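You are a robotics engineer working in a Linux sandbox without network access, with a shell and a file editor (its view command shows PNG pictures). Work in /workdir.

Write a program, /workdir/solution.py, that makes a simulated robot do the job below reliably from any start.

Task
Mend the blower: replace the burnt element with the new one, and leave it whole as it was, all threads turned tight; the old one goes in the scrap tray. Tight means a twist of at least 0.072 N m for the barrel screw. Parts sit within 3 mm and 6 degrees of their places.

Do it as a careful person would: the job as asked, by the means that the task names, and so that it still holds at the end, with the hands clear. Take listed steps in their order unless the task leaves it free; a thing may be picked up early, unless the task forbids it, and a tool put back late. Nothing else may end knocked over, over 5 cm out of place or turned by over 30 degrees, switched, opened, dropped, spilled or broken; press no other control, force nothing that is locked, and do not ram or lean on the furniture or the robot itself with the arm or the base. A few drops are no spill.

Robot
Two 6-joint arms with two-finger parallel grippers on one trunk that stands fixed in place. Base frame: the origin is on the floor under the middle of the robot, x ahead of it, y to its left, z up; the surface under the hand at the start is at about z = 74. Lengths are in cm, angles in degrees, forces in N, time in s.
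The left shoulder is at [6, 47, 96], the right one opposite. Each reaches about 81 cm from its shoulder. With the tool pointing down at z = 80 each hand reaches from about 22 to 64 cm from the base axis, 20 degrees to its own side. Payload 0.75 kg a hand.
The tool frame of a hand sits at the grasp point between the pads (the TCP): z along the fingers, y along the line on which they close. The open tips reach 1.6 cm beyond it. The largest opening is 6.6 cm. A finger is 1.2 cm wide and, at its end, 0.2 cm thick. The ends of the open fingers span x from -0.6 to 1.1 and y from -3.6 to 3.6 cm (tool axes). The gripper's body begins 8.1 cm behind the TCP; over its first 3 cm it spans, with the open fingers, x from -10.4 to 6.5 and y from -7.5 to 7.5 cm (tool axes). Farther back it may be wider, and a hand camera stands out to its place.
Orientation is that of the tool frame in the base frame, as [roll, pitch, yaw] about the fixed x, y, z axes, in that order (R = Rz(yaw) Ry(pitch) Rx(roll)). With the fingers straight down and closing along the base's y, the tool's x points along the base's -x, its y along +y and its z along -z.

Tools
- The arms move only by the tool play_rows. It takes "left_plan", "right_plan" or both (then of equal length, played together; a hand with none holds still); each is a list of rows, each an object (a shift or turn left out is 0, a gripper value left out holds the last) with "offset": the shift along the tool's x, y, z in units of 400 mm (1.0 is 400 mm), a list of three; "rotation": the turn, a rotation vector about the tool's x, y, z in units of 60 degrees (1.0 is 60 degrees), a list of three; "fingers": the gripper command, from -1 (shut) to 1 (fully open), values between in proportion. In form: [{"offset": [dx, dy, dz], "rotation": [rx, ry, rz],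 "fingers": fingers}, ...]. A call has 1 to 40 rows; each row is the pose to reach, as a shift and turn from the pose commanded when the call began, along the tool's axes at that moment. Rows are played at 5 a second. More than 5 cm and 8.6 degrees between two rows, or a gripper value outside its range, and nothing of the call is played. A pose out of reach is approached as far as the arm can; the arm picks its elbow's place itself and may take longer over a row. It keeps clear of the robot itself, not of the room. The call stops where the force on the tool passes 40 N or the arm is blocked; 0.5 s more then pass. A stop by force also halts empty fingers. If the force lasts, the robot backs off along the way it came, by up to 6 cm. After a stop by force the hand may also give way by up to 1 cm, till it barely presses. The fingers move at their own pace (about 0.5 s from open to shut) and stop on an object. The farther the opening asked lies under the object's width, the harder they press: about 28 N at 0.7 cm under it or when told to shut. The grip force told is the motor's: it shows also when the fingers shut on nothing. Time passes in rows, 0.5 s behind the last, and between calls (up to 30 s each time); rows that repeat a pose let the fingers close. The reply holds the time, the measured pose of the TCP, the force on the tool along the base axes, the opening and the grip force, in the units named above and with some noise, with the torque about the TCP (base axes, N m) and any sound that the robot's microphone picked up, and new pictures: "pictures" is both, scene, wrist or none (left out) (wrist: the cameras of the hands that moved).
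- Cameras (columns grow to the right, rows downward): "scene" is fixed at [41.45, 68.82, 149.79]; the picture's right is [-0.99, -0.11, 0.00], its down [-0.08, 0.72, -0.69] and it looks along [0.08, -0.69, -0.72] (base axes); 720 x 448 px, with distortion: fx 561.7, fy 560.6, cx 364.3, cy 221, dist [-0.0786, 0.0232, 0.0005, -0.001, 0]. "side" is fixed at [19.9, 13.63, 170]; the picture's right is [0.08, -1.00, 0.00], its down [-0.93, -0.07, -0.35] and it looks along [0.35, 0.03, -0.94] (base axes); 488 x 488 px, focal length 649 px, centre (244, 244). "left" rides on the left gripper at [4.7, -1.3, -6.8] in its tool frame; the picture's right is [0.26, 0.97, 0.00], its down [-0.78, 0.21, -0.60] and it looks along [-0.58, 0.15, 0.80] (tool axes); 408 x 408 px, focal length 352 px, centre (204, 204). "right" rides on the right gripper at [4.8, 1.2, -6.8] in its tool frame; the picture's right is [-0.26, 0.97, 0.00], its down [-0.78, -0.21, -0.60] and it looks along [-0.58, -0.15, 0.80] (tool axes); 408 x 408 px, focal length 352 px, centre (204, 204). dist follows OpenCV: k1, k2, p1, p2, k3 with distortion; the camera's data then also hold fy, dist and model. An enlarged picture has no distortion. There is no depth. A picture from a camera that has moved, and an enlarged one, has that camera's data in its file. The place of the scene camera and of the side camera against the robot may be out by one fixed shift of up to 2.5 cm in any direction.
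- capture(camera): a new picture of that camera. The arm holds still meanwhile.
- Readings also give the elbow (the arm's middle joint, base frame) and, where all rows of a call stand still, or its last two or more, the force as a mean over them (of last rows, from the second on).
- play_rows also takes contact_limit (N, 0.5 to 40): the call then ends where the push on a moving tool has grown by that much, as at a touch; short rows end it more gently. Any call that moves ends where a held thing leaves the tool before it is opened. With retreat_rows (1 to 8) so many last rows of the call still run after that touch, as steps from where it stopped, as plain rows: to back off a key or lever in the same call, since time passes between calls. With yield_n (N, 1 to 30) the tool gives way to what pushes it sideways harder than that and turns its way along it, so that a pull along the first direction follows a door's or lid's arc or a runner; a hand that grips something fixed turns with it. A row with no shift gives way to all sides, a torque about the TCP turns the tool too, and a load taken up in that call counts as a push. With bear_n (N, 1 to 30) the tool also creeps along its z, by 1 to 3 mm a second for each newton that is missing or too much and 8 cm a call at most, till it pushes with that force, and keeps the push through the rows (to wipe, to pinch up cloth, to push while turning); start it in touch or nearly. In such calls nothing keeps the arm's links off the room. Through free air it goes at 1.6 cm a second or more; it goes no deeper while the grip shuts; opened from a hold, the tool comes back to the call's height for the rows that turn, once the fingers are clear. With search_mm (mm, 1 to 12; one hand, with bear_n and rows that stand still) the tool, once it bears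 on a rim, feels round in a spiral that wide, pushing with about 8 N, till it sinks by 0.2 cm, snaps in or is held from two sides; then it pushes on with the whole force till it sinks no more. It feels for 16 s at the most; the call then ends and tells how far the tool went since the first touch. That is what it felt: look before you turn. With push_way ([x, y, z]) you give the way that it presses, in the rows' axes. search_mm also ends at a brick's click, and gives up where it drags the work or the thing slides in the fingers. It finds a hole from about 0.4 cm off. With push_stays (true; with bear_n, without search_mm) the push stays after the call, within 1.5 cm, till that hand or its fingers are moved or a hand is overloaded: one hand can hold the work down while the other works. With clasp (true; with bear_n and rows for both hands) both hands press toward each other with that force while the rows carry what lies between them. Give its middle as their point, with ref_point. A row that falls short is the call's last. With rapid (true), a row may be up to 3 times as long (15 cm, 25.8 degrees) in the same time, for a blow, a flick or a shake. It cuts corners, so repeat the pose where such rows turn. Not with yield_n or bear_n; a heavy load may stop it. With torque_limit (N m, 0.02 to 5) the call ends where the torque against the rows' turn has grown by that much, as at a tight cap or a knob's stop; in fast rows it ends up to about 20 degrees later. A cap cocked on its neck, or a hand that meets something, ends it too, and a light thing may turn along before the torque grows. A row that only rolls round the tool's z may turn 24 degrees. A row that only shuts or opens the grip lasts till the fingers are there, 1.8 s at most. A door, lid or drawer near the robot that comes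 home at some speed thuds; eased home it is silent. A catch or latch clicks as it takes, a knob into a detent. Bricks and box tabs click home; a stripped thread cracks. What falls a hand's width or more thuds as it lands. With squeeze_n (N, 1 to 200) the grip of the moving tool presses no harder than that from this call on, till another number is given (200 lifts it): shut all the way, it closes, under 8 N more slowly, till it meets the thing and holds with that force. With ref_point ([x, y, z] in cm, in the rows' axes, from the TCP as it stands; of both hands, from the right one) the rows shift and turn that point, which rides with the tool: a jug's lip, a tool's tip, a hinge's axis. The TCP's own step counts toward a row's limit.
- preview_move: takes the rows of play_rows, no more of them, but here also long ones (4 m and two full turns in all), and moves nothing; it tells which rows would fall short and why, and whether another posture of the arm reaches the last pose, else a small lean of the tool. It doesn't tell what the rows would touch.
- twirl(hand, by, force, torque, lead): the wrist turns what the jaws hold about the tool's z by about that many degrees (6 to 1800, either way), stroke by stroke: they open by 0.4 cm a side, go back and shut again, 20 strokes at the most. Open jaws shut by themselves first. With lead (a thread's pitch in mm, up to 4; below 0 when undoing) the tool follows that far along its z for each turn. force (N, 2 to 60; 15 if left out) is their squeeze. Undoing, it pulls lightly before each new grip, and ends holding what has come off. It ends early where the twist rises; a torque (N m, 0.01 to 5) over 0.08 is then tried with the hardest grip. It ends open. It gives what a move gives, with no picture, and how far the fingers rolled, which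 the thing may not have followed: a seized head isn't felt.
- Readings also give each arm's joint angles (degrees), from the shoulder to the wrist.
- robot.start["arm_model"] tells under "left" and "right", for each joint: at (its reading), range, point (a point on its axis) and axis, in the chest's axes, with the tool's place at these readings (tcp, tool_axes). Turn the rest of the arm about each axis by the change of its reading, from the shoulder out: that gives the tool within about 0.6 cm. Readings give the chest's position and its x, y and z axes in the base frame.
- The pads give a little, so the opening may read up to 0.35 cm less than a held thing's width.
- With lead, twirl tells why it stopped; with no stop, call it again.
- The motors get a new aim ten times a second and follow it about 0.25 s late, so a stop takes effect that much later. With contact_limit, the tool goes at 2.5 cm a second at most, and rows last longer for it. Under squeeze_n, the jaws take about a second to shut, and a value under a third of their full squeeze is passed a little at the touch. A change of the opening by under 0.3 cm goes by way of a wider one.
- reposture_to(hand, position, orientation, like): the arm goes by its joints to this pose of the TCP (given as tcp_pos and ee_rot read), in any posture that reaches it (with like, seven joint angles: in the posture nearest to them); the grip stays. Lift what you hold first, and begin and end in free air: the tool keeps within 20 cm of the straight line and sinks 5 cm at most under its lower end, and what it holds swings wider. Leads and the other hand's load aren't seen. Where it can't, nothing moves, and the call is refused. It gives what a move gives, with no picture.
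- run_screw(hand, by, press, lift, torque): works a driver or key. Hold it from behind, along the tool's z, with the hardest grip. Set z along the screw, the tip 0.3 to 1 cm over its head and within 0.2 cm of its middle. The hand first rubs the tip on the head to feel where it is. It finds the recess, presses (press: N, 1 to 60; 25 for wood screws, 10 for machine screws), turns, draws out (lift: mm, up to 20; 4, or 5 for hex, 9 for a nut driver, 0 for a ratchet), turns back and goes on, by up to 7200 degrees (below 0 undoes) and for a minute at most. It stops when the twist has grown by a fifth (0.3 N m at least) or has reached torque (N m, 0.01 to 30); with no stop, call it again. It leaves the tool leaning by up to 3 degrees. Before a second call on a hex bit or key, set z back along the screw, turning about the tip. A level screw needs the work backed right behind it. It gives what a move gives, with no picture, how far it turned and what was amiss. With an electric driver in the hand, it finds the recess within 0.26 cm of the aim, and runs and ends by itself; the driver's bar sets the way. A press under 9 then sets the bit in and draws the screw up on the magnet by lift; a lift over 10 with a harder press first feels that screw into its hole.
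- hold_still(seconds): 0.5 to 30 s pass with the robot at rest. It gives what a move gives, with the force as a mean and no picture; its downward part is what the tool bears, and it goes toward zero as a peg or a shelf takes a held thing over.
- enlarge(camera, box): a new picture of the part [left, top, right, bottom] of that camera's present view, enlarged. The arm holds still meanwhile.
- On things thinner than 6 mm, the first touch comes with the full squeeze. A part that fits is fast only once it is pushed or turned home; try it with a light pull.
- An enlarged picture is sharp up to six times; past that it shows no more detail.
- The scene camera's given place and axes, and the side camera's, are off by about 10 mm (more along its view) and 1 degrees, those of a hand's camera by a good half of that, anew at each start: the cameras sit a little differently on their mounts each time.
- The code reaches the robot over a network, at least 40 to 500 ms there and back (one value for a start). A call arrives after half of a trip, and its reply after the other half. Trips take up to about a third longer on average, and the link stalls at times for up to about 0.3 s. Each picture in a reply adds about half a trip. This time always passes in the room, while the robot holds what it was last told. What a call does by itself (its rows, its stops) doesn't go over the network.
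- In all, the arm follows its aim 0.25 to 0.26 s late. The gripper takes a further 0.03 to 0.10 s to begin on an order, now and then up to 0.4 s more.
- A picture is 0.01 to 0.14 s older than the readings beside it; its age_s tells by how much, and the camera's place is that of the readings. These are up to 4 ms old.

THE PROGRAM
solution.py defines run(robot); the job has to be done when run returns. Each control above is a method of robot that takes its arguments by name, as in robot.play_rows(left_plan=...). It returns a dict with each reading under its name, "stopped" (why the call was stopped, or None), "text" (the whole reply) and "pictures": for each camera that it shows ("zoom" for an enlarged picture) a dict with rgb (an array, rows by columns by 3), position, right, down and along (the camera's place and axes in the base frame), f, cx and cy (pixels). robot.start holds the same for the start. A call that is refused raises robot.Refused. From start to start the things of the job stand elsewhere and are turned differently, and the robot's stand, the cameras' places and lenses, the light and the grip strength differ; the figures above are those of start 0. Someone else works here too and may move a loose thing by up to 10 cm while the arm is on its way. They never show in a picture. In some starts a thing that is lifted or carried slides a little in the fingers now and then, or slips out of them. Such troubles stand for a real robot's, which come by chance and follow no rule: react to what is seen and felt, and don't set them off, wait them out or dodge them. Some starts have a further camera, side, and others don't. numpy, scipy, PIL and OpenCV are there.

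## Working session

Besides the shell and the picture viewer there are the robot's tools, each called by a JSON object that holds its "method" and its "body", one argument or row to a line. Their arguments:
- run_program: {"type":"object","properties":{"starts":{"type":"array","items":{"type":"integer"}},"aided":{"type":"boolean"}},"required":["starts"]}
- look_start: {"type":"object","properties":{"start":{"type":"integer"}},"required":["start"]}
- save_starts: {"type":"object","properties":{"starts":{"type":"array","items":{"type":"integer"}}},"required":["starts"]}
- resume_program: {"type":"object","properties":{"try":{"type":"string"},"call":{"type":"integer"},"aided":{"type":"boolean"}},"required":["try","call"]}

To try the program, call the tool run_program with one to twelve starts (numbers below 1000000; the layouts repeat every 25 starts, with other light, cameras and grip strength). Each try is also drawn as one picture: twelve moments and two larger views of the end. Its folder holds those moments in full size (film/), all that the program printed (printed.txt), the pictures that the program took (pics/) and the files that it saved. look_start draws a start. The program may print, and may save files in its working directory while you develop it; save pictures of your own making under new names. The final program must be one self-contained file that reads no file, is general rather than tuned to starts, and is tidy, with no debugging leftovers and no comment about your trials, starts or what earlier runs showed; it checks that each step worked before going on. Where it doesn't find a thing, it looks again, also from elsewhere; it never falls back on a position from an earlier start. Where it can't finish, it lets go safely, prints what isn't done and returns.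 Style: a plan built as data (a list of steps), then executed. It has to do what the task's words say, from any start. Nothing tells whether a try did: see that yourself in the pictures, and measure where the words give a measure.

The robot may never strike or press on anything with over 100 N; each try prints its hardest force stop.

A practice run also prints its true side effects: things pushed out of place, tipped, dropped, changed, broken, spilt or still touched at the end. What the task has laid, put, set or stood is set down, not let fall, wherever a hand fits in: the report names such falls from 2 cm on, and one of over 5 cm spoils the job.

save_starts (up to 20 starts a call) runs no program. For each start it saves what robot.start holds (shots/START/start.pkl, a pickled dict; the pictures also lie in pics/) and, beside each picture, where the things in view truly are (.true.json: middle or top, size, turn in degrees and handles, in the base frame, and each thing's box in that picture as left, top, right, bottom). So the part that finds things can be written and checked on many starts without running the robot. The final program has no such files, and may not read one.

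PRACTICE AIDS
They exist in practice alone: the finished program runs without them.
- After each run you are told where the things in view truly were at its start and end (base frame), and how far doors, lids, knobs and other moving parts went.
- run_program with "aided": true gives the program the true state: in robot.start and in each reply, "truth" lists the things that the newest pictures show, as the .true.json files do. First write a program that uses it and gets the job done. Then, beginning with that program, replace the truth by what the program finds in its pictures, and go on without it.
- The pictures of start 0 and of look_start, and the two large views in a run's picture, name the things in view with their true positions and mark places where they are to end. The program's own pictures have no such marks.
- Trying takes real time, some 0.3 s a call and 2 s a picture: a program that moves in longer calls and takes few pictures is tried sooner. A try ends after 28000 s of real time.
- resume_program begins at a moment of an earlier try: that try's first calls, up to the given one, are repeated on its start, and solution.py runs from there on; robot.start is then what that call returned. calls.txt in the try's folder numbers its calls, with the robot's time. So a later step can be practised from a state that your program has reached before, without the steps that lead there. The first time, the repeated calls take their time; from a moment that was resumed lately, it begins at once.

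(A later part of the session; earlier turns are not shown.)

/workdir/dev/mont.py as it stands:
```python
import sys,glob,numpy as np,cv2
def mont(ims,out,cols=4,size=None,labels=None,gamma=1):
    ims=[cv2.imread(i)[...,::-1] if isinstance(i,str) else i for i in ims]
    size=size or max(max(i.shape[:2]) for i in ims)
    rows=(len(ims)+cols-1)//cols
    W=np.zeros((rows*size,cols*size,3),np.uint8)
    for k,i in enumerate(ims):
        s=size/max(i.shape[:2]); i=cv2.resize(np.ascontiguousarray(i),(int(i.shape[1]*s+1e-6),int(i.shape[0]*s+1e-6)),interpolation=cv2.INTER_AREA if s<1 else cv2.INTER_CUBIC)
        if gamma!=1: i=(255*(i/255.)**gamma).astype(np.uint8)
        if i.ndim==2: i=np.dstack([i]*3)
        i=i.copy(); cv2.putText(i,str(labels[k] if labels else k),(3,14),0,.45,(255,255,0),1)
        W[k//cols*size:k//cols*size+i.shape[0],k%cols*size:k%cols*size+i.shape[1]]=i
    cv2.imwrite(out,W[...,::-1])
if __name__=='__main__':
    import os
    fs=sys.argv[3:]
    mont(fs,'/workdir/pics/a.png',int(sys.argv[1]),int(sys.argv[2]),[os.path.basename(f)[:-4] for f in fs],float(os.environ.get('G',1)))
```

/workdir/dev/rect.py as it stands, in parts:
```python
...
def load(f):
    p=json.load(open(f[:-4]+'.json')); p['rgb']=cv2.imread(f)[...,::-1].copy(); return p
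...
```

{"method": "run_program", "body": {
  "starts": [0,1,2,3,4,5,6,7,8,9,10,11],
  "aided": true
}}

```text
start 0: the program ran to its end; ended at 29 s after 30 calls; force stops 0; side effects: none; picture: runs/012_start0/film.png
truly, at the start (base frame, cm): steel barrel middle [45.5, 24.0, 88.1], turned -90.0 degrees; heat guard middle [45.5, 24.0, 87.3], turned -90.0 degrees; new element middle [54.9, 2.4, 76.1], turned -71.0 degrees; nozzle middle [45.5, 24.0, 93.5], turned -90.0 degrees; scrap tray top [51.0, -6.0, 75.3], turned -90.0 degrees; cross screwdriver middle [34.0, 0.0, 76.4], turned 90.0 degrees; hand blower middle [49.2, 24.0, 79.8], turned -90.0 degrees; blower kit board middle [44.0, 24.0, 74.9], turned -90.0 degrees; scrap tray middle [51.0, -6.0, 76.3], turned -90.0 degrees
truly, at the end (base frame, cm): steel barrel middle [45.5, 24.0, 88.1], turned -90.0 degrees; heat guard middle [45.5, 24.0, 87.3], turned -90.0 degrees; new element middle [54.9, 2.4, 76.1], turned -71.0 degrees; nozzle middle [45.5, 24.0, 93.5], turned -90.0 degrees; scrap tray top [51.0, -6.0, 75.3], turned -90.0 degrees; hand blower middle [49.2, 24.0, 79.8], turned -90.0 degrees; blower kit board middle [44.0, 24.0, 74.9], turned -90.0 degrees; scrap tray middle [51.0, -6.0, 76.3], turned -90.0 degrees; cross screwdriver middle [34.0, 0.0, 76.4], turned 90.0 degrees

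start 1: the program ran to its end; ended at 29 s after 30 calls; force stops 0; side effects: none; picture: runs/012_start1/film.png
truly, at the start (base frame, cm): ceramic diffuser middle [50.5, 19.0, 90.4], turned -90.0 degrees; steel barrel middle [50.5, 19.0, 88.1], turned -90.0 degrees; heat guard middle [50.5, 19.0, 87.3], turned -90.0 degrees; new element middle [45.4, 9.4, 76.0], turned 97.0 degrees; nozzle middle [50.5, 19.0, 93.5], turned -90.0 degrees; scrap tray top [56.0, -11.0, 75.3], turned -90.0 degrees; cross screwdriver middle [39.0, -5.0, 76.4], turned 90.0 degrees; hand blower middle [54.3, 19.0, 79.8], turned -90.0 degrees; blower kit board middle [49.0, 19.0, 74.9], turned -90.0 degrees; scrap tray middle [56.0, -11.0, 76.3], turned -90.0 degrees
truly, at the end (base frame, cm): ceramic diffuser middle [50.5, 19.0, 90.4], turned -90.0 degrees; steel barrel middle [50.5, 19.0, 88.1], turned -90.0 degrees; heat guard middle [50.5, 19.0, 87.3], turned -90.0 degrees; new element middle [45.4, 9.4, 76.0], turned 97.0 degrees; nozzle middle [50.5, 19.0, 93.5], turned -90.0 degrees; scrap tray top [56.0, -11.0, 75.3], turned -90.0 degrees; scrap tray middle [56.0, -11.0, 76.3], turned -90.0 degrees; hand blower middle [54.3, 19.0, 79.8], turned -90.0 degrees; cross screwdriver middle [39.0, -5.0, 76.4], turned 90.0 degrees; blower kit board middle [49.0, 19.0, 74.9], turned -90.0 degrees

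start 2: the program ran to its end; ended at 40 s after 30 calls; force stops 0; side effects: none; picture: runs/012_start2/film.png
truly, at the start (base frame, cm): ceramic diffuser middle [50.5, 19.0, 90.4], turned -90.0 degrees; steel barrel middle [50.5, 19.0, 88.1], turned -90.0 degrees; heat guard middle [50.5, 19.0, 87.3], turned -90.0 degrees; new element middle [58.3, 8.6, 76.0], turned -179.0 degrees; nozzle middle [50.5, 19.0, 93.5], turned -90.0 degrees; scrap tray top [58.4, -4.3, 75.3], turned 7.0 degrees; cross screwdriver middle [39.0, -5.0, 76.4], turned 90.0 degrees; hand blower middle [54.3, 19.0, 79.8], turned -90.0 degrees; blower kit board middle [49.0, 19.0, 74.9], turned -90.0 degrees; scrap tray middle [58.4, -4.3, 76.3], turned 7.0 degrees
truly, at the end (base frame, cm): ceramic diffuser middle [50.5, 19.0, 90.4], turned -90.0 degrees; steel barrel middle [50.5, 19.0, 88.1], turned -90.0 degrees; heat guard middle [50.5, 19.0, 87.3], turned -90.0 degrees; new element middle [58.3, 8.6, 76.0], turned -179.0 degrees; nozzle middle [50.5, 19.0, 93.5], turned -90.0 degrees; scrap tray top [58.4, -4.3, 75.3], turned 7.0 degrees; hand blower middle [54.3, 19.0, 79.8], turned -90.0 degrees; cross screwdriver middle [39.0, -5.0, 76.4], turned 90.0 degrees; blower kit board middle [49.0, 19.0, 74.9], turned -90.0 degrees; scrap tray middle [58.4, -4.3, 76.3], turned 7.0 degrees

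start 3: the program ran to its end; ended at 39 s after 30 calls; force stops 0; side effects: none; picture: runs/012_start3/film.png
truly, at the start (base frame, cm): steel barrel middle [45.5, 19.0, 88.1], turned -90.0 degrees; heat guard middle [45.5, 19.0, 87.3], turned -90.0 degrees; new element middle [44.6, 29.0, 76.0], turned 48.0 degrees; nozzle middle [45.5, 19.0, 93.5], turned -90.0 degrees; scrap tray top [51.5, -6.7, 75.3], turned 111.0 degrees; cross screwdriver middle [34.0, -5.0, 76.4], turned 90.0 degrees; scrap tray middle [51.5, -6.7, 76.3], turned 111.0 degrees; hand blower middle [49.2, 19.0, 79.8], turned -90.0 degrees; blower kit board middle [44.0, 19.0, 74.9], turned -90.0 degrees
truly, at the end (base frame, cm): steel barrel middle [45.5, 19.0, 88.1], turned -90.0 degrees; heat guard middle [45.5, 19.0, 87.3], turned -90.0 degrees; new element middle [44.6, 29.0, 76.0], turned 48.0 degrees; nozzle middle [45.5, 19.0, 93.5], turned -90.0 degrees; scrap tray top [51.5, -6.7, 75.3], turned 111.0 degrees; scrap tray middle [51.5, -6.7, 76.3], turned 111.0 degrees; hand blower middle [49.2, 19.0, 79.8], turned -90.0 degrees; cross screwdriver middle [34.0, -5.0, 76.4], turned 90.0 degrees; blower kit board middle [44.0, 19.0, 74.9], turned -90.0 degrees

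start 4: the program ran to its end; ended at 34 s after 30 calls; force stops 0; side effects: none; picture: runs/012_start4/film.png
truly, at the start (base frame, cm): steel barrel middle [40.5, 14.0, 88.1], turned -90.0 degrees; heat guard middle [40.5, 14.0, 87.3], turned -90.0 degrees; new element middle [43.0, -1.7, 76.0], turned 32.0 degrees; nozzle middle [40.5, 14.0, 93.5], turned -90.0 degrees; scrap tray top [44.7, -11.0, 75.3], turned 3.0 degrees; cross screwdriver middle [29.0, -10.0, 76.4], turned 90.0 degrees; scrap tray middle [44.7, -11.0, 76.3], turned 3.0 degrees; hand blower middle [44.2, 14.0, 79.8], turned -90.0 degrees; blower kit board middle [39.0, 14.0, 74.9], turned -90.0 degrees
truly, at the end (base frame, cm): steel barrel middle [40.5, 14.0, 88.1], turned -90.0 degrees; heat guard middle [40.5, 14.0, 87.3], turned -90.0 degrees; new element middle [43.0, -1.7, 76.0], turned 32.0 degrees; nozzle middle [40.5, 14.0, 93.5], turned -90.0 degrees; scrap tray top [44.7, -11.0, 75.3], turned 3.0 degrees; scrap tray middle [44.7, -11.0, 76.3], turned 3.0 degrees; cross screwdriver middle [29.0, -10.0, 76.4], turned 90.0 degrees; hand blower middle [44.2, 14.0, 79.8], turned -90.0 degrees; blower kit board middle [39.0, 14.0, 74.9], turned -90.0 degrees; red heater lead middle [54.0, 72.0, 74.3]; red heater plug middle [64.4, 69.6, 74.7], turned -90.0 degrees

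start 5: the program ran to its end; ended at 36 s after 30 calls; force stops 0; side effects: none; picture: runs/012_start5/film.png
truly, at the start (base frame, cm): steel barrel middle [40.5, 9.0, 88.1], turned -90.0 degrees; heat guard middle [40.5, 9.0, 87.3], turned -90.0 degrees; new element middle [47.8, -3.8, 76.0], turned 85.0 degrees; nozzle middle [40.5, 9.0, 93.5], turned -90.0 degrees; scrap tray top [46.8, -17.0, 75.3], turned 41.0 degrees; cross screwdriver middle [29.0, -15.0, 76.4], turned 90.0 degrees; hand blower middle [44.3, 9.0, 79.8], turned -90.0 degrees; scrap tray middle [46.8, -17.0, 76.3], turned 41.0 degrees; blower kit board middle [39.0, 9.0, 74.9], turned -90.0 degrees
truly, at the end (base frame, cm): steel barrel middle [40.5, 9.0, 88.1], turned -90.0 degrees; heat guard middle [40.5, 9.0, 87.3], turned -90.0 degrees; new element middle [47.8, -3.8, 76.0], turned 85.0 degrees; nozzle middle [40.5, 9.0, 93.5], turned -90.0 degrees; scrap tray top [46.8, -17.0, 75.3], turned 41.0 degrees; scrap tray middle [46.8, -17.0, 76.3], turned 41.0 degrees; cross screwdriver middle [29.0, -15.0, 76.4], turned 90.0 degrees; red heater lead middle [54.0, 67.0, 74.3]; hand blower middle [44.3, 9.0, 79.8], turned -90.0 degrees; red heater plug middle [64.4, 64.6, 74.7], turned -90.0 degrees; blower kit board middle [39.0, 9.0, 74.9], turned -90.0 degrees; red heater plug middle [64.4, 69.4, 74.7], turned -90.0 degrees

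start 6: the program ran to its end; ended at 33 s after 30 calls; force stops 0; side effects: none; picture: runs/012_start6/film.png
truly, at the start (base frame, cm): steel barrel middle [40.5, 19.0, 88.1], turned -90.0 degrees; heat guard middle [40.5, 19.0, 87.3], turned -90.0 degrees; new element middle [39.2, -2.9, 76.0], turned 19.0 degrees; nozzle middle [40.5, 19.0, 93.5], turned -90.0 degrees; scrap tray top [46.0, -11.0, 75.3], turned -90.0 degrees; cross screwdriver middle [29.0, -5.0, 76.4], turned 90.0 degrees; hand blower middle [44.2, 19.0, 79.8], turned -90.0 degrees; scrap tray middle [46.0, -11.0, 76.3], turned -90.0 degrees; blower kit board middle [39.0, 19.0, 74.9], turned -90.0 degrees; blower leaflet middle [71.0, 16.7, 87.3], turned -97.0 degrees
truly, at the end (base frame, cm): steel barrel middle [40.5, 19.0, 88.1], turned -90.0 degrees; heat guard middle [40.5, 19.0, 87.3], turned -90.0 degrees; new element middle [39.2, -2.9, 76.0], turned 19.0 degrees; nozzle middle [40.5, 19.0, 93.5], turned -90.0 degrees; scrap tray top [46.0, -11.0, 75.3], turned -90.0 degrees; scrap tray middle [46.0, -11.0, 76.3], turned -90.0 degrees; hand blower middle [44.2, 19.0, 79.8], turned -90.0 degrees; cross screwdriver middle [29.0, -5.0, 76.4], turned 90.0 degrees; blower kit board middle [39.0, 19.0, 74.9], turned -90.0 degrees; blower leaflet middle [71.0, 16.7, 87.3], turned -97.0 degrees

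start 7: the program ran to its end; ended at 32 s after 30 calls; force stops 0; side effects: none; picture: runs/012_start7/film.png
truly, at the start (base frame, cm): steel barrel middle [40.5, 14.0, 88.1], turned -90.0 degrees; heat guard middle [40.5, 14.0, 87.3], turned -90.0 degrees; new element middle [51.5, -2.2, 76.0], turned -171.0 degrees; nozzle middle [40.5, 14.0, 93.5], turned -90.0 degrees; scrap tray top [46.0, -16.0, 75.3], turned -90.0 degrees; cross screwdriver middle [29.0, -10.0, 76.4], turned 90.0 degrees; hand blower middle [44.2, 14.0, 79.8], turned -90.0 degrees; blower kit board middle [39.0, 14.0, 74.9], turned -90.0 degrees; scrap tray middle [46.0, -16.0, 76.3], turned -90.0 degrees
truly, at the end (base frame, cm): steel barrel middle [40.5, 14.0, 88.1], turned -90.0 degrees; heat guard middle [40.5, 14.0, 87.3], turned -90.0 degrees; new element middle [51.5, -2.2, 76.0], turned -171.0 degrees; nozzle middle [40.5, 14.0, 93.5], turned -90.0 degrees; scrap tray top [46.0, -16.0, 75.3], turned -90.0 degrees; scrap tray middle [46.0, -16.0, 76.3], turned -90.0 degrees; cross screwdriver middle [29.0, -10.0, 76.4], turned 90.0 degrees; hand blower middle [44.2, 14.0, 79.8], turned -90.0 degrees; blower kit board middle [39.0, 14.0, 74.9], turned -90.0 degrees; red heater lead middle [54.0, 72.0, 74.3]

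start 8: the program ran to its end; ended at 43 s after 30 calls; force stops 0; side effects: none; picture: runs/012_start8/film.png
truly, at the start (base frame, cm): steel barrel middle [45.5, 9.0, 88.1], turned -90.0 degrees; heat guard middle [45.5, 9.0, 87.3], turned -90.0 degrees; new element middle [56.6, -13.9, 76.0], turned 81.0 degrees; nozzle middle [45.5, 9.0, 93.5], turned -90.0 degrees; scrap tray top [46.7, -15.0, 75.3], turned 169.0 degrees; hand blower middle [49.3, 9.0, 79.8], turned -90.0 degrees; cross screwdriver middle [34.0, -15.0, 76.4], turned 90.0 degrees; blower kit board middle [44.0, 9.0, 74.9], turned -90.0 degrees; scrap tray middle [46.7, -15.0, 76.3], turned 169.0 degrees
truly, at the end (base frame, cm): steel barrel middle [45.5, 9.0, 88.1], turned -90.0 degrees; heat guard middle [45.5, 9.0, 87.3], turned -90.0 degrees; new element middle [56.6, -13.9, 76.0], turned 81.0 degrees; nozzle middle [45.5, 9.0, 93.5], turned -90.0 degrees; scrap tray top [46.7, -15.0, 75.3], turned 169.0 degrees; scrap tray middle [46.7, -15.0, 76.3], turned 169.0 degrees; cross screwdriver middle [34.0, -15.0, 76.4], turned 90.0 degrees; hand blower middle [49.3, 9.0, 79.8], turned -90.0 degrees; red heater lead middle [59.0, 67.0, 74.3]; blower kit board middle [44.0, 9.0, 74.9], turned -90.0 degrees; blower leaflet middle [77.7, -4.4, 87.3], turned -100.0 degrees

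start 9: the program ran to its end; ended at 42 s after 30 calls; force stops 0; side effects: none; picture: runs/012_start9/film.png
truly, at the start (base frame, cm): steel barrel middle [45.5, 9.0, 88.1], turned -90.0 degrees; heat guard middle [45.5, 9.0, 87.3], turned -90.0 degrees; new element middle [49.0, 21.1, 76.0], turned 28.0 degrees; nozzle middle [45.5, 9.0, 93.5], turned -90.0 degrees; scrap tray top [51.0, -21.0, 75.3], turned -90.0 degrees; cross screwdriver middle [34.0, -15.0, 76.4], turned 90.0 degrees; scrap tray middle [51.0, -21.0, 76.3], turned -90.0 degrees; hand blower middle [49.3, 9.0, 79.8], turned -90.0 degrees; blower kit board middle [44.0, 9.0, 74.9], turned -90.0 degrees
truly, at the end (base frame, cm): steel barrel middle [45.5, 9.0, 88.1], turned -90.0 degrees; heat guard middle [45.5, 9.0, 87.3], turned -90.0 degrees; new element middle [49.0, 21.1, 76.0], turned 28.0 degrees; nozzle middle [45.5, 9.0, 93.5], turned -90.0 degrees; scrap tray top [51.0, -21.0, 75.3], turned -90.0 degrees; scrap tray middle [51.0, -21.0, 76.3], turned -90.0 degrees; cross screwdriver middle [34.0, -15.0, 76.4], turned 90.0 degrees; hand blower middle [49.3, 9.0, 79.8], turned -90.0 degrees; red heater lead middle [59.0, 67.0, 74.3]; blower kit board middle [44.0, 9.0, 74.9], turned -90.0 degrees

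start 10: the program ran to its end; ended at 30 s after 30 calls; force stops 0; side effects: none; picture: runs/012_start10/film.png
truly, at the start (base frame, cm): steel barrel middle [40.5, 14.0, 88.1], turned -90.0 degrees; heat guard middle [40.5, 14.0, 87.3], turned -90.0 degrees; new element middle [52.7, 3.9, 76.0], turned 155.0 degrees; nozzle middle [40.5, 14.0, 93.5], turned -90.0 degrees; scrap tray top [46.0, -16.0, 75.3], turned -90.0 degrees; hand blower middle [44.3, 14.0, 79.8], turned -90.0 degrees; cross screwdriver middle [29.0, -10.0, 76.4], turned 90.0 degrees; blower kit board middle [39.0, 14.0, 74.9], turned -90.0 degrees; scrap tray middle [46.0, -16.0, 76.3], turned -90.0 degrees; blower leaflet middle [74.0, 5.9, 87.3], turned -95.0 degrees
truly, at the end (base frame, cm): steel barrel middle [40.5, 14.0, 88.1], turned -90.0 degrees; heat guard middle [40.5, 14.0, 87.3], turned -90.0 degrees; new element middle [52.7, 3.9, 76.0], turned 155.0 degrees; nozzle middle [40.5, 14.0, 93.5], turned -90.0 degrees; scrap tray top [46.0, -16.0, 75.3], turned -90.0 degrees; scrap tray middle [46.0, -16.0, 76.3], turned -90.0 degrees; cross screwdriver middle [29.0, -10.0, 76.4], turned 90.0 degrees; hand blower middle [44.3, 14.0, 79.8], turned -90.0 degrees; blower kit board middle [39.0, 14.0, 74.9], turned -90.0 degrees; red heater lead middle [54.0, 72.0, 74.3]

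start 11: the program ran to its end; ended at 35 s after 30 calls; force stops 0; side effects: none; picture: runs/012_start11/film.png
truly, at the start (base frame, cm): steel barrel middle [40.5, 14.0, 88.1], turned -90.0 degrees; heat guard middle [40.5, 14.0, 87.3], turned -90.0 degrees; new element middle [42.2, -1.2, 76.0], turned 12.0 degrees; nozzle middle [40.5, 14.0, 93.5], turned -90.0 degrees; scrap tray top [46.0, -16.0, 75.3], turned -90.0 degrees; hand blower middle [44.3, 14.0, 79.8], turned -90.0 degrees; cross screwdriver middle [29.0, -10.0, 76.4], turned 90.0 degrees; blower kit board middle [39.0, 14.0, 74.9], turned -90.0 degrees; scrap tray middle [46.0, -16.0, 76.3], turned -90.0 degrees; blower leaflet middle [72.7, 10.7, 87.3], turned -100.0 degrees
truly, at the end (base frame, cm): steel barrel middle [40.5, 14.0, 88.1], turned -90.0 degrees; heat guard middle [40.5, 14.0, 87.3], turned -90.0 degrees; new element middle [42.2, -1.2, 76.0], turned 12.0 degrees; nozzle middle [40.5, 14.0, 93.5], turned -90.0 degrees; scrap tray top [46.0, -16.0, 75.3], turned -90.0 degrees; scrap tray middle [46.0, -16.0, 76.3], turned -90.0 degrees; cross screwdriver middle [29.0, -10.0, 76.4], turned 90.0 degrees; hand blower middle [44.3, 14.0, 79.8], turned -90.0 degrees; blower kit board middle [39.0, 14.0, 74.9], turned -90.0 degrees; red heater lead middle [54.0, 72.0, 74.3]; red heater plug middle [64.4, 69.6, 74.7], turned -90.0 degrees
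```

```bash
cd /workdir; python3 -c "
import sys,pickle; sys.path.insert(0,'dev')
from mont import *
D=pickle.load(open('runs/012_start0/fingers.pkl','rb'))
print([d[0]['left_finger_gap'] for d in D['left']],[d[0]['right_finger_gap'] for d in D['right']])
mont([D[h][i][1]['rgb'] for h in D for i in (0,3,5)],'pics/a.png',3,612,gamma=.45)
"
```

```text
[6.6, 5.3, 4.0, 2.6, 1.3, 0.0] [6.6, 5.3, 4.0, 2.6, 1.3, 0.0]
```

View /workdir/pics/a.png

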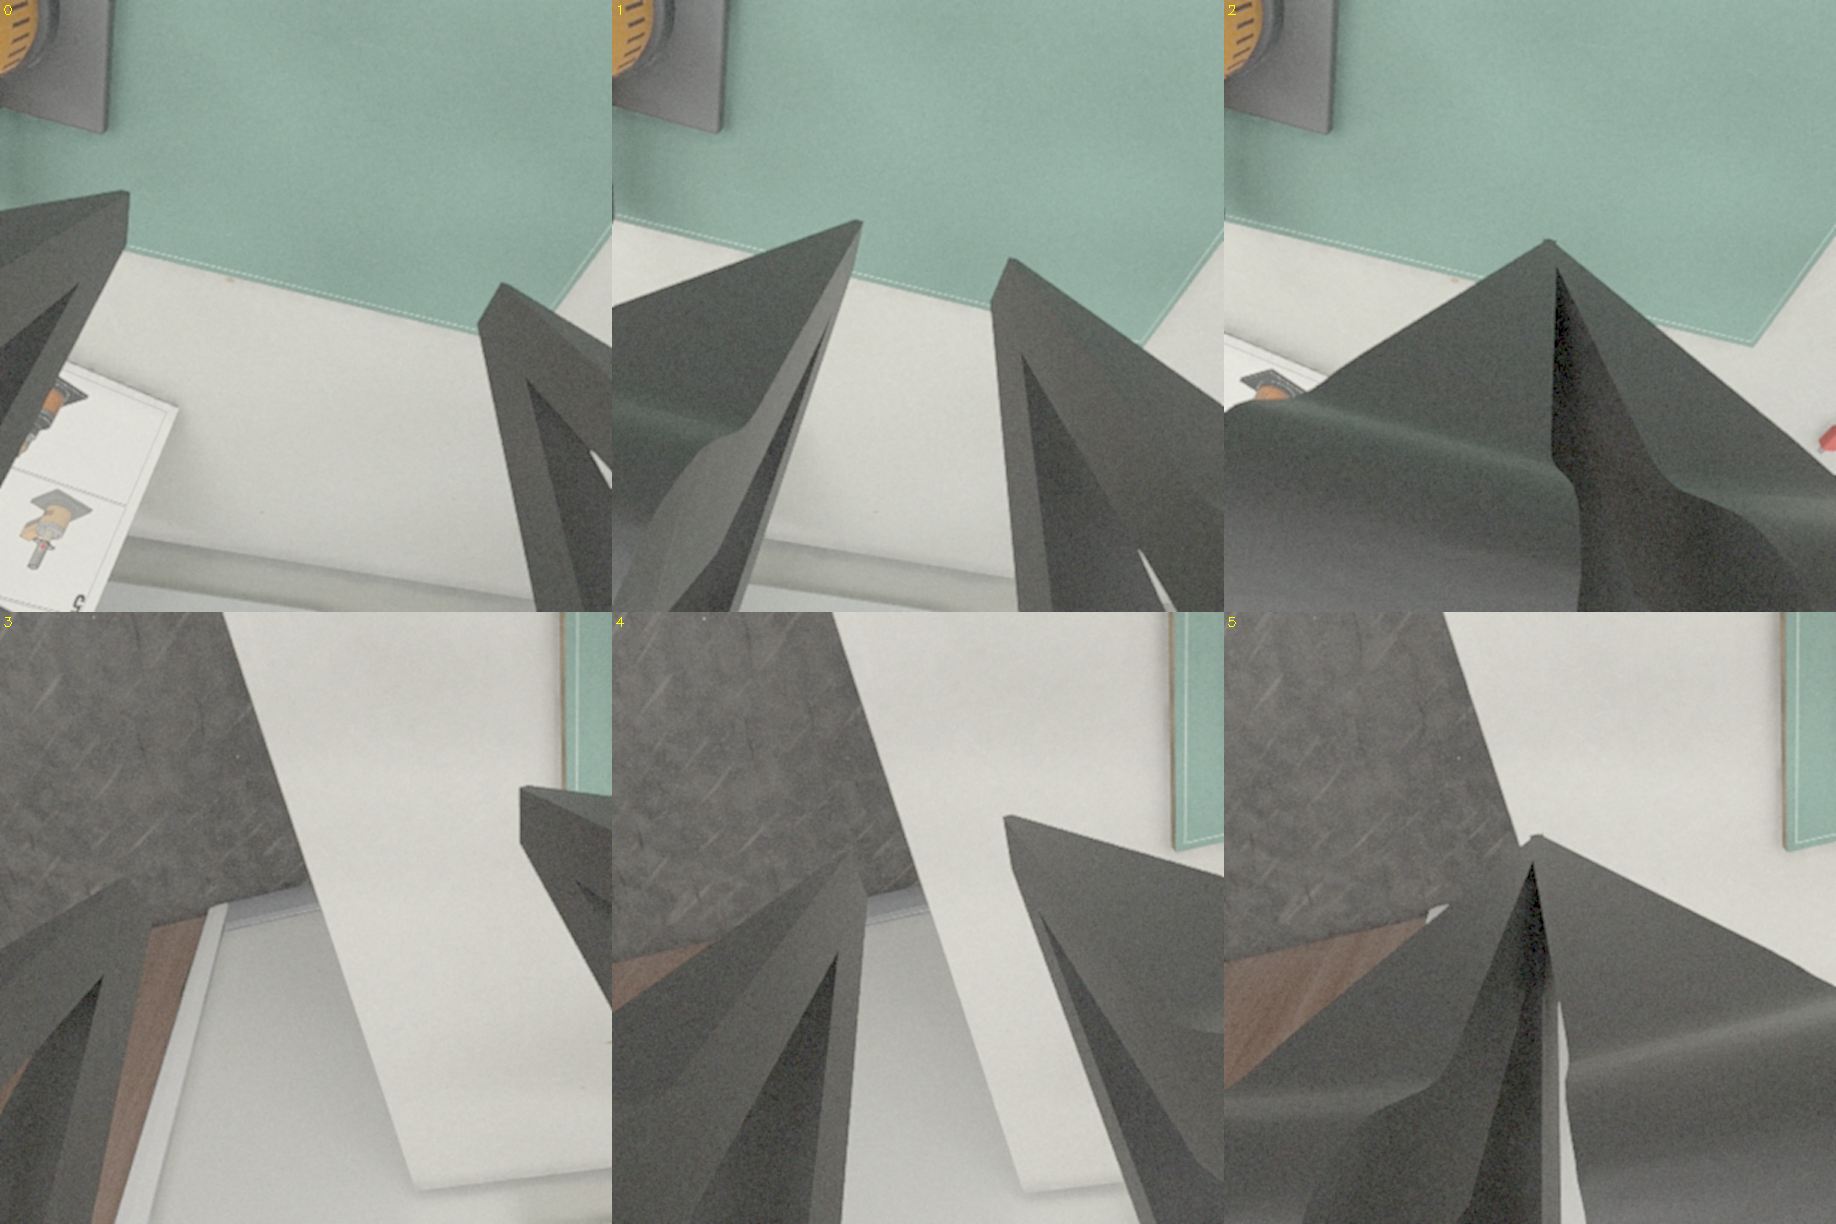

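```bash
cd /workdir; ls; ls dev runs; cat dev/lib0.py; cat dev/kin0.py; cat dev/mont.py; cat solution.py
```

```text
dev
pics
runs
shots
solution.py
start0
dev:
__pycache__
exp_fingers.py
fit1.py
fric.py
kin0.py
lib0.py
mont.py
rect.py
sfm.py

runs:
003_start0
004_start6
005_start0
006_start0
007_start0
008_start0
009_start0
009_start1
009_start2
009_start3
010_start0
011_start0
012_start0
012_start1
012_start10
012_start11
012_start2
012_start3
012_start4
012_start5
012_start6
012_start7
012_start8
012_start9
import numpy as np, cv2, time, pickle
from scipy.spatial.transform import Rotation as Rot
np.set_printoptions(precision=2,suppress=True,linewidth=200)
def Rm(e): return Rot.from_euler('xyz',e,degrees=True).as_matrix()
def rv(R): return Rot.from_matrix(R).as_rotvec(degrees=True)
def Rv(v): return Rot.from_rotvec(v,degrees=True).as_matrix()
def down(yaw=0): return Rv([0,0,yaw])@np.diag([-1.,1,-1])
class Bot:
    def __init__(s,robot):
        s.r=robot; s.last=robot.start; s.log=[]; s.n=0
        s.cmd={h:s.pose(h) for h in ('left','right')}
    def pose(s,h): return np.array(s.last[h+'_tcp_pos'],float),Rm(s.last[h+'_ee_rot'])
    def call(s,name,**kw):
        t=time.time()
        r=getattr(s.r,name)(**kw); s.n+=1
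        if 'left_tcp_pos' in r: s.last=r
        s.dt=time.time()-t
        return r
    def show(s,h,tag=''):
        r=s.last
        print(s.n,tag,'t',r['time'],h,r[h+'_tcp_pos'],r[h+'_ee_rot'],'F',r[h+'_wrist_force'],'M',r[h+'_moment'],'gap',r[h+'_finger_gap'],r[h+'_grasp_force'],'stop',r['stopped'],'real %.1f'%s.dt)
    def move(s,h,p=None,R=None,step=3.,astep=7.,hold=0,fingers=None,**kw):
        p0,R0=s.cmd[h]
        p=p0 if p is None else np.array(p,float); R=R0 if R is None else R
        d=R0.T@(p-p0); w=rv(R0.T@R)
        n=int(max(1,np.ceil(np.linalg.norm(d)/step),np.ceil(np.linalg.norm(w)/astep)))
        if n+hold>40:
            s.move(h,(p+p0)/2,R0@Rv(w/2),step,astep,0,fingers); return s.move(h,p,R,step,astep,hold,fingers,**kw)
        rows=[dict(offset=list(map(float,d*min(1,i/n)/40)),rotation=list(map(float,w*min(1,i/n)/60))) for i in range(1,n+1+hold)]
        if fingers is not None:
            for r in rows: r['fingers']=fingers
        r=s.call('play_rows',**{h+'_plan':rows},**kw)
        s.cmd[h]=(p,R)
        return r
    def goto(s,h,p,R,it=3,**kw):
        p=np.array(p,float)
        s.move(h,p,R,**kw)
        for i in range(it):
            q,Q=s.pose(h); c,C=s.cmd[h]
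            s.move(h,c+p-q,R@Q.T@C)
    def truth(s,r=None):
        r=r or s.last
        for t in r.get('truth',[]): print('   ',t)
class Cam:
    def __init__(s,p):
        s.C=np.array(p['position'],float); R=np.array([p['right'],p['down'],p['along']],float).T
        U,_,V=np.linalg.svd(R); s.R=U@V; s.f=p['f']; s.c=np.array([p['cx'],p['cy']],float); s.rgb=p.get('rgb')
    def proj(s,X):
        Y=(np.asarray(X,float)-s.C)@s.R
        return s.f*Y[...,:2]/Y[...,2:]+s.c
    def ray(s,uv):
        d=(np.asarray(uv,float)-s.c)/s.f
        d=np.concatenate([d,np.ones(d.shape[:-1]+(1,))],-1)@s.R.T
        return d/np.linalg.norm(d,axis=-1,keepdims=True)
    def onz(s,uv,z):
        d=s.ray(uv); return s.C+d*((z-s.C[2])/d[...,2:])
def slim(r): return {k:v for k,v in r.items() if k not in('pictures','text')}
def zoom_at(b,cam,full,X,size):
    u=Cam(full).proj(X); h=size/2
    box=[float(u[0]-h),float(u[1]-h),float(u[0]+h),float(u[1]+h)]
    return b.call('enlarge',camera=cam,box=box)['pictures']['zoom']
def brief(b,names=None):
    r=b.last
    for t in r.get('truth',[]):
        if 'centre' in t and (names is None or any(n in t['name'] for n in names)): print('     ',t['name'],t['centre'],t.get('size'),t.get('yaw'),t.get('tilt'),t.get('foot_top_z'))
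def extra(b):
    L=[l for l in b.last['text'].split('\n') if not l.startswith(('time:','left_','right_','chest','left joints','right joints'))]
    if L: print('   TEXT',L)
import sys; sys.path.insert(0,'/workdir/dev')
from lib0 import *
class Kin:
    def __init__(s,start,h):
        m=start['arm_model'][h]; k=[0,1,3,4,5,6]
        s.at=np.array(m['at'])[k]; s.pt=np.array(m['point'])[k]+[0,0,96]; a=np.array(m['axis'])[k]; s.ax=a/np.linalg.norm(a,axis=1)[:,None]
        s.tcp=np.array(m['tcp'])+[0,0,96]; U,_,V=np.linalg.svd(np.array(m['tool_axes']).T); s.R=U@V; s.h=h
    def fk(s,q,full=False):
        R=np.eye(3);t=np.zeros(3);P=[];A=[]
        for i in range(6):
            P.append(R@s.pt[i]+t);A.append(R@s.ax[i])
            Q=Rv(s.ax[i]*(q[i]-s.at[i])); t=t+R@(s.pt[i]-Q@s.pt[i]); R=R@Q
        p=R@s.tcp+t; R=R@s.R
        if full: return p,R,np.array(P),np.array(A)
        return p,R
    def jac(s,q):
        p,R,P,A=s.fk(q,True); return np.vstack([np.cross(A,p-P).T*np.pi/180,A.T])
    def ik(s,p,R,q):
        q=np.array(q,float)
        for i in range(20):
            a,Q=s.fk(q); e=np.r_[p-a,rv(R@Q.T)]; J=s.jac(q); q+=np.linalg.solve(J.T@J+1e-5*np.eye(6),J.T@e)
        return q
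    def q(s,r): return np.array(r[s.h+'_joint angles'])[[0,1,3,4,5,6]]
import sys,glob,numpy as np,cv2
def mont(ims,out,cols=4,size=None,labels=None,gamma=1):
    ims=[cv2.imread(i)[...,::-1] if isinstance(i,str) else i for i in ims]
    size=size or max(max(i.shape[:2]) for i in ims)
    rows=(len(ims)+cols-1)//cols
    W=np.zeros((rows*size,cols*size,3),np.uint8)
    for k,i in enumerate(ims):
        s=size/max(i.shape[:2]); i=cv2.resize(np.ascontiguousarray(i),(int(i.shape[1]*s+1e-6),int(i.shape[0]*s+1e-6)),interpolation=cv2.INTER_AREA if s<1 else cv2.INTER_CUBIC)
        if gamma!=1: i=(255*(i/255.)**gamma).astype(np.uint8)
        if i.ndim==2: i=np.dstack([i]*3)
        i=i.copy(); cv2.putText(i,str(labels[k] if labels else k),(3,14),0,.45,(255,255,0),1)
        W[k//cols*size:k//cols*size+i.shape[0],k%cols*size:k%cols*size+i.shape[1]]=i
    cv2.imwrite(out,W[...,::-1])
if __name__=='__main__':
    import os
    fs=sys.argv[3:]
    mont(fs,'/workdir/pics/a.png',int(sys.argv[1]),int(sys.argv[2]),[os.path.basename(f)[:-4] for f in fs],float(os.environ.get('G',1)))
import sys,os; sys.path.insert(0,'/workdir/dev')
from kin0 import *
def run(robot):
    b=Bot(robot); D={'left':[],'right':[]}
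    b.move('left',b.cmd['left'][0]*[1,1,0]+[0,0,110]); b.move('right',b.cmd['right'][0]*[1,1,0]+[0,0,110])
    b.move('left',[42,42,102],Rv([0,0,0])@down(0)); b.move('right',[45,-30,100],down(0))
    for h in D:
      for f in (1,.6,.2,-.2,-.6,-1):
        b.move(h,fingers=f,hold=3); r=b.call('capture',camera=h); D[h].append((slim(b.last),r['pictures'][h]))
      b.move(h,fingers=1,hold=3)
    pickle.dump(D,open('fingers.pkl','wb'))
```

View /workdir/start0/pics/000_scene.png

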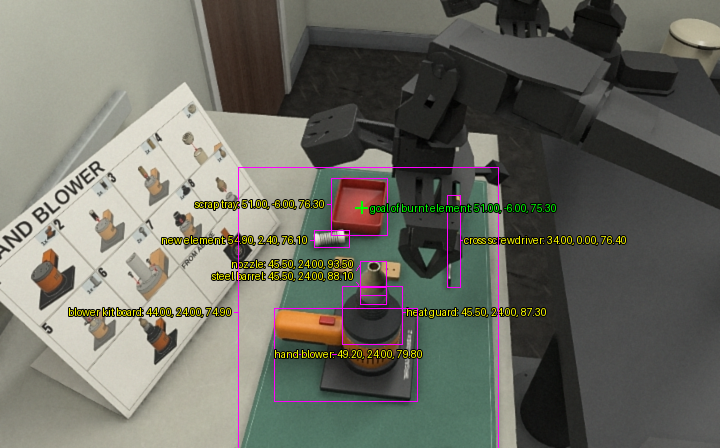

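```bash
cd /workdir; ls runs/008_start0 runs/008_start0/pics runs/010_start0/pics runs/011_start0/pics runs/007_start0/pics; cat runs/008_start0/calls.txt | tail -40; cat dev/fric.py | head -60
```

```text
runs/007_start0/pics:
000_left.json
000_left.png
000_right.json
000_right.png
000_scene.json
000_scene.png
000_side.json
000_side.png
004_left.json
004_left.png
007_left.json
007_left.png
012_left.json
012_left.png
012_scene.json
012_scene.png
015_left.json
015_left.png
015_scene.json
015_scene.png
016_zoom.json
016_zoom.png
017_zoom.json
017_zoom.png

runs/008_start0:
calls.txt
film
film.png
pics
printed.txt
solution.py

runs/008_start0/pics:
019_zoom.json
019_zoom.png
024_left.json
024_left.png
024_scene.json
024_scene.png
025_left.json
025_left.png
026_left.json
026_left.png
031_left.json
031_left.png
034_left.json
034_left.png
037_left.json
037_left.png
037_scene.json
037_scene.png
040_left.json
040_left.png
040_scene.json
040_scene.png
045_left.json
045_left.png
045_scene.json
045_scene.png
046_left.json
046_left.png
047_left.json
047_left.png
048_left.json
048_left.png
048_scene.json
048_scene.png

runs/010_start0/pics:
000_left.json
000_left.png
000_right.json
000_right.png
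000_scene.json
000_scene.png
000_side.json
000_side.png

runs/011_start0/pics:
000_left.json
000_left.png
000_right.json
000_right.png
000_scene.json
000_scene.png
000_side.json
000_side.png
1 2.2 s play_rows
2 3.8 s play_rows
3 4.5 s play_rows
4 5.5 s play_rows
5 6.3 s play_rows
6 9.1 s play_rows
7 10.3 s play_rows
8 11.4 s play_rows
9 12.6 s play_rows
10 13.8 s play_rows
11 15.0 s play_rows
12 16.1 s play_rows
13 17.3 s play_rows
14 17.4 s enlarge
15 17.5 s enlarge
16 18.8 s play_rows
17 20.9 s play_rows
18 23.1 s play_rows
19 25.6 s play_rows
20 27.5 s play_rows
21 28.7 s play_rows
22 30.5 s play_rows
23 32.2 s play_rows
24 33.0 s play_rows
25 33.1 s capture
26 34.3 s play_rows
27 35.0 s play_rows
28 37.4 s play_rows
29 38.4 s play_rows
30 39.4 s play_rows
31 40.4 s play_rows
32 41.8 s play_rows
33 44.0 s play_rows
34 45.8 s play_rows
35 48.6 s play_rows
36 50.3 s play_rows
37 53.3 s play_rows
38 55.6 s play_rows
39 57.8 s play_rows
40 60.6 s play_rows
import sys; sys.path.insert(0,'/workdir/dev')
from kin0 import *
for f in sys.argv[1:]:
    L=pickle.load(open(f,'rb')); h='left'
    K=Kin(L[0][2],h)
    for tag,qc,r in L[1:]:
        q=K.ik(np.array(r[h+'_tcp_pos']),Rm(r[h+'_ee_rot']),K.q(r)); p,R=K.fk(qc)
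        print(tag,qc-q,'  ',p-r[h+'_tcp_pos'],rv(R@Rm(r[h+'_ee_rot']).T),r[h+'_wrist_force'],r[h+'_moment'])
```

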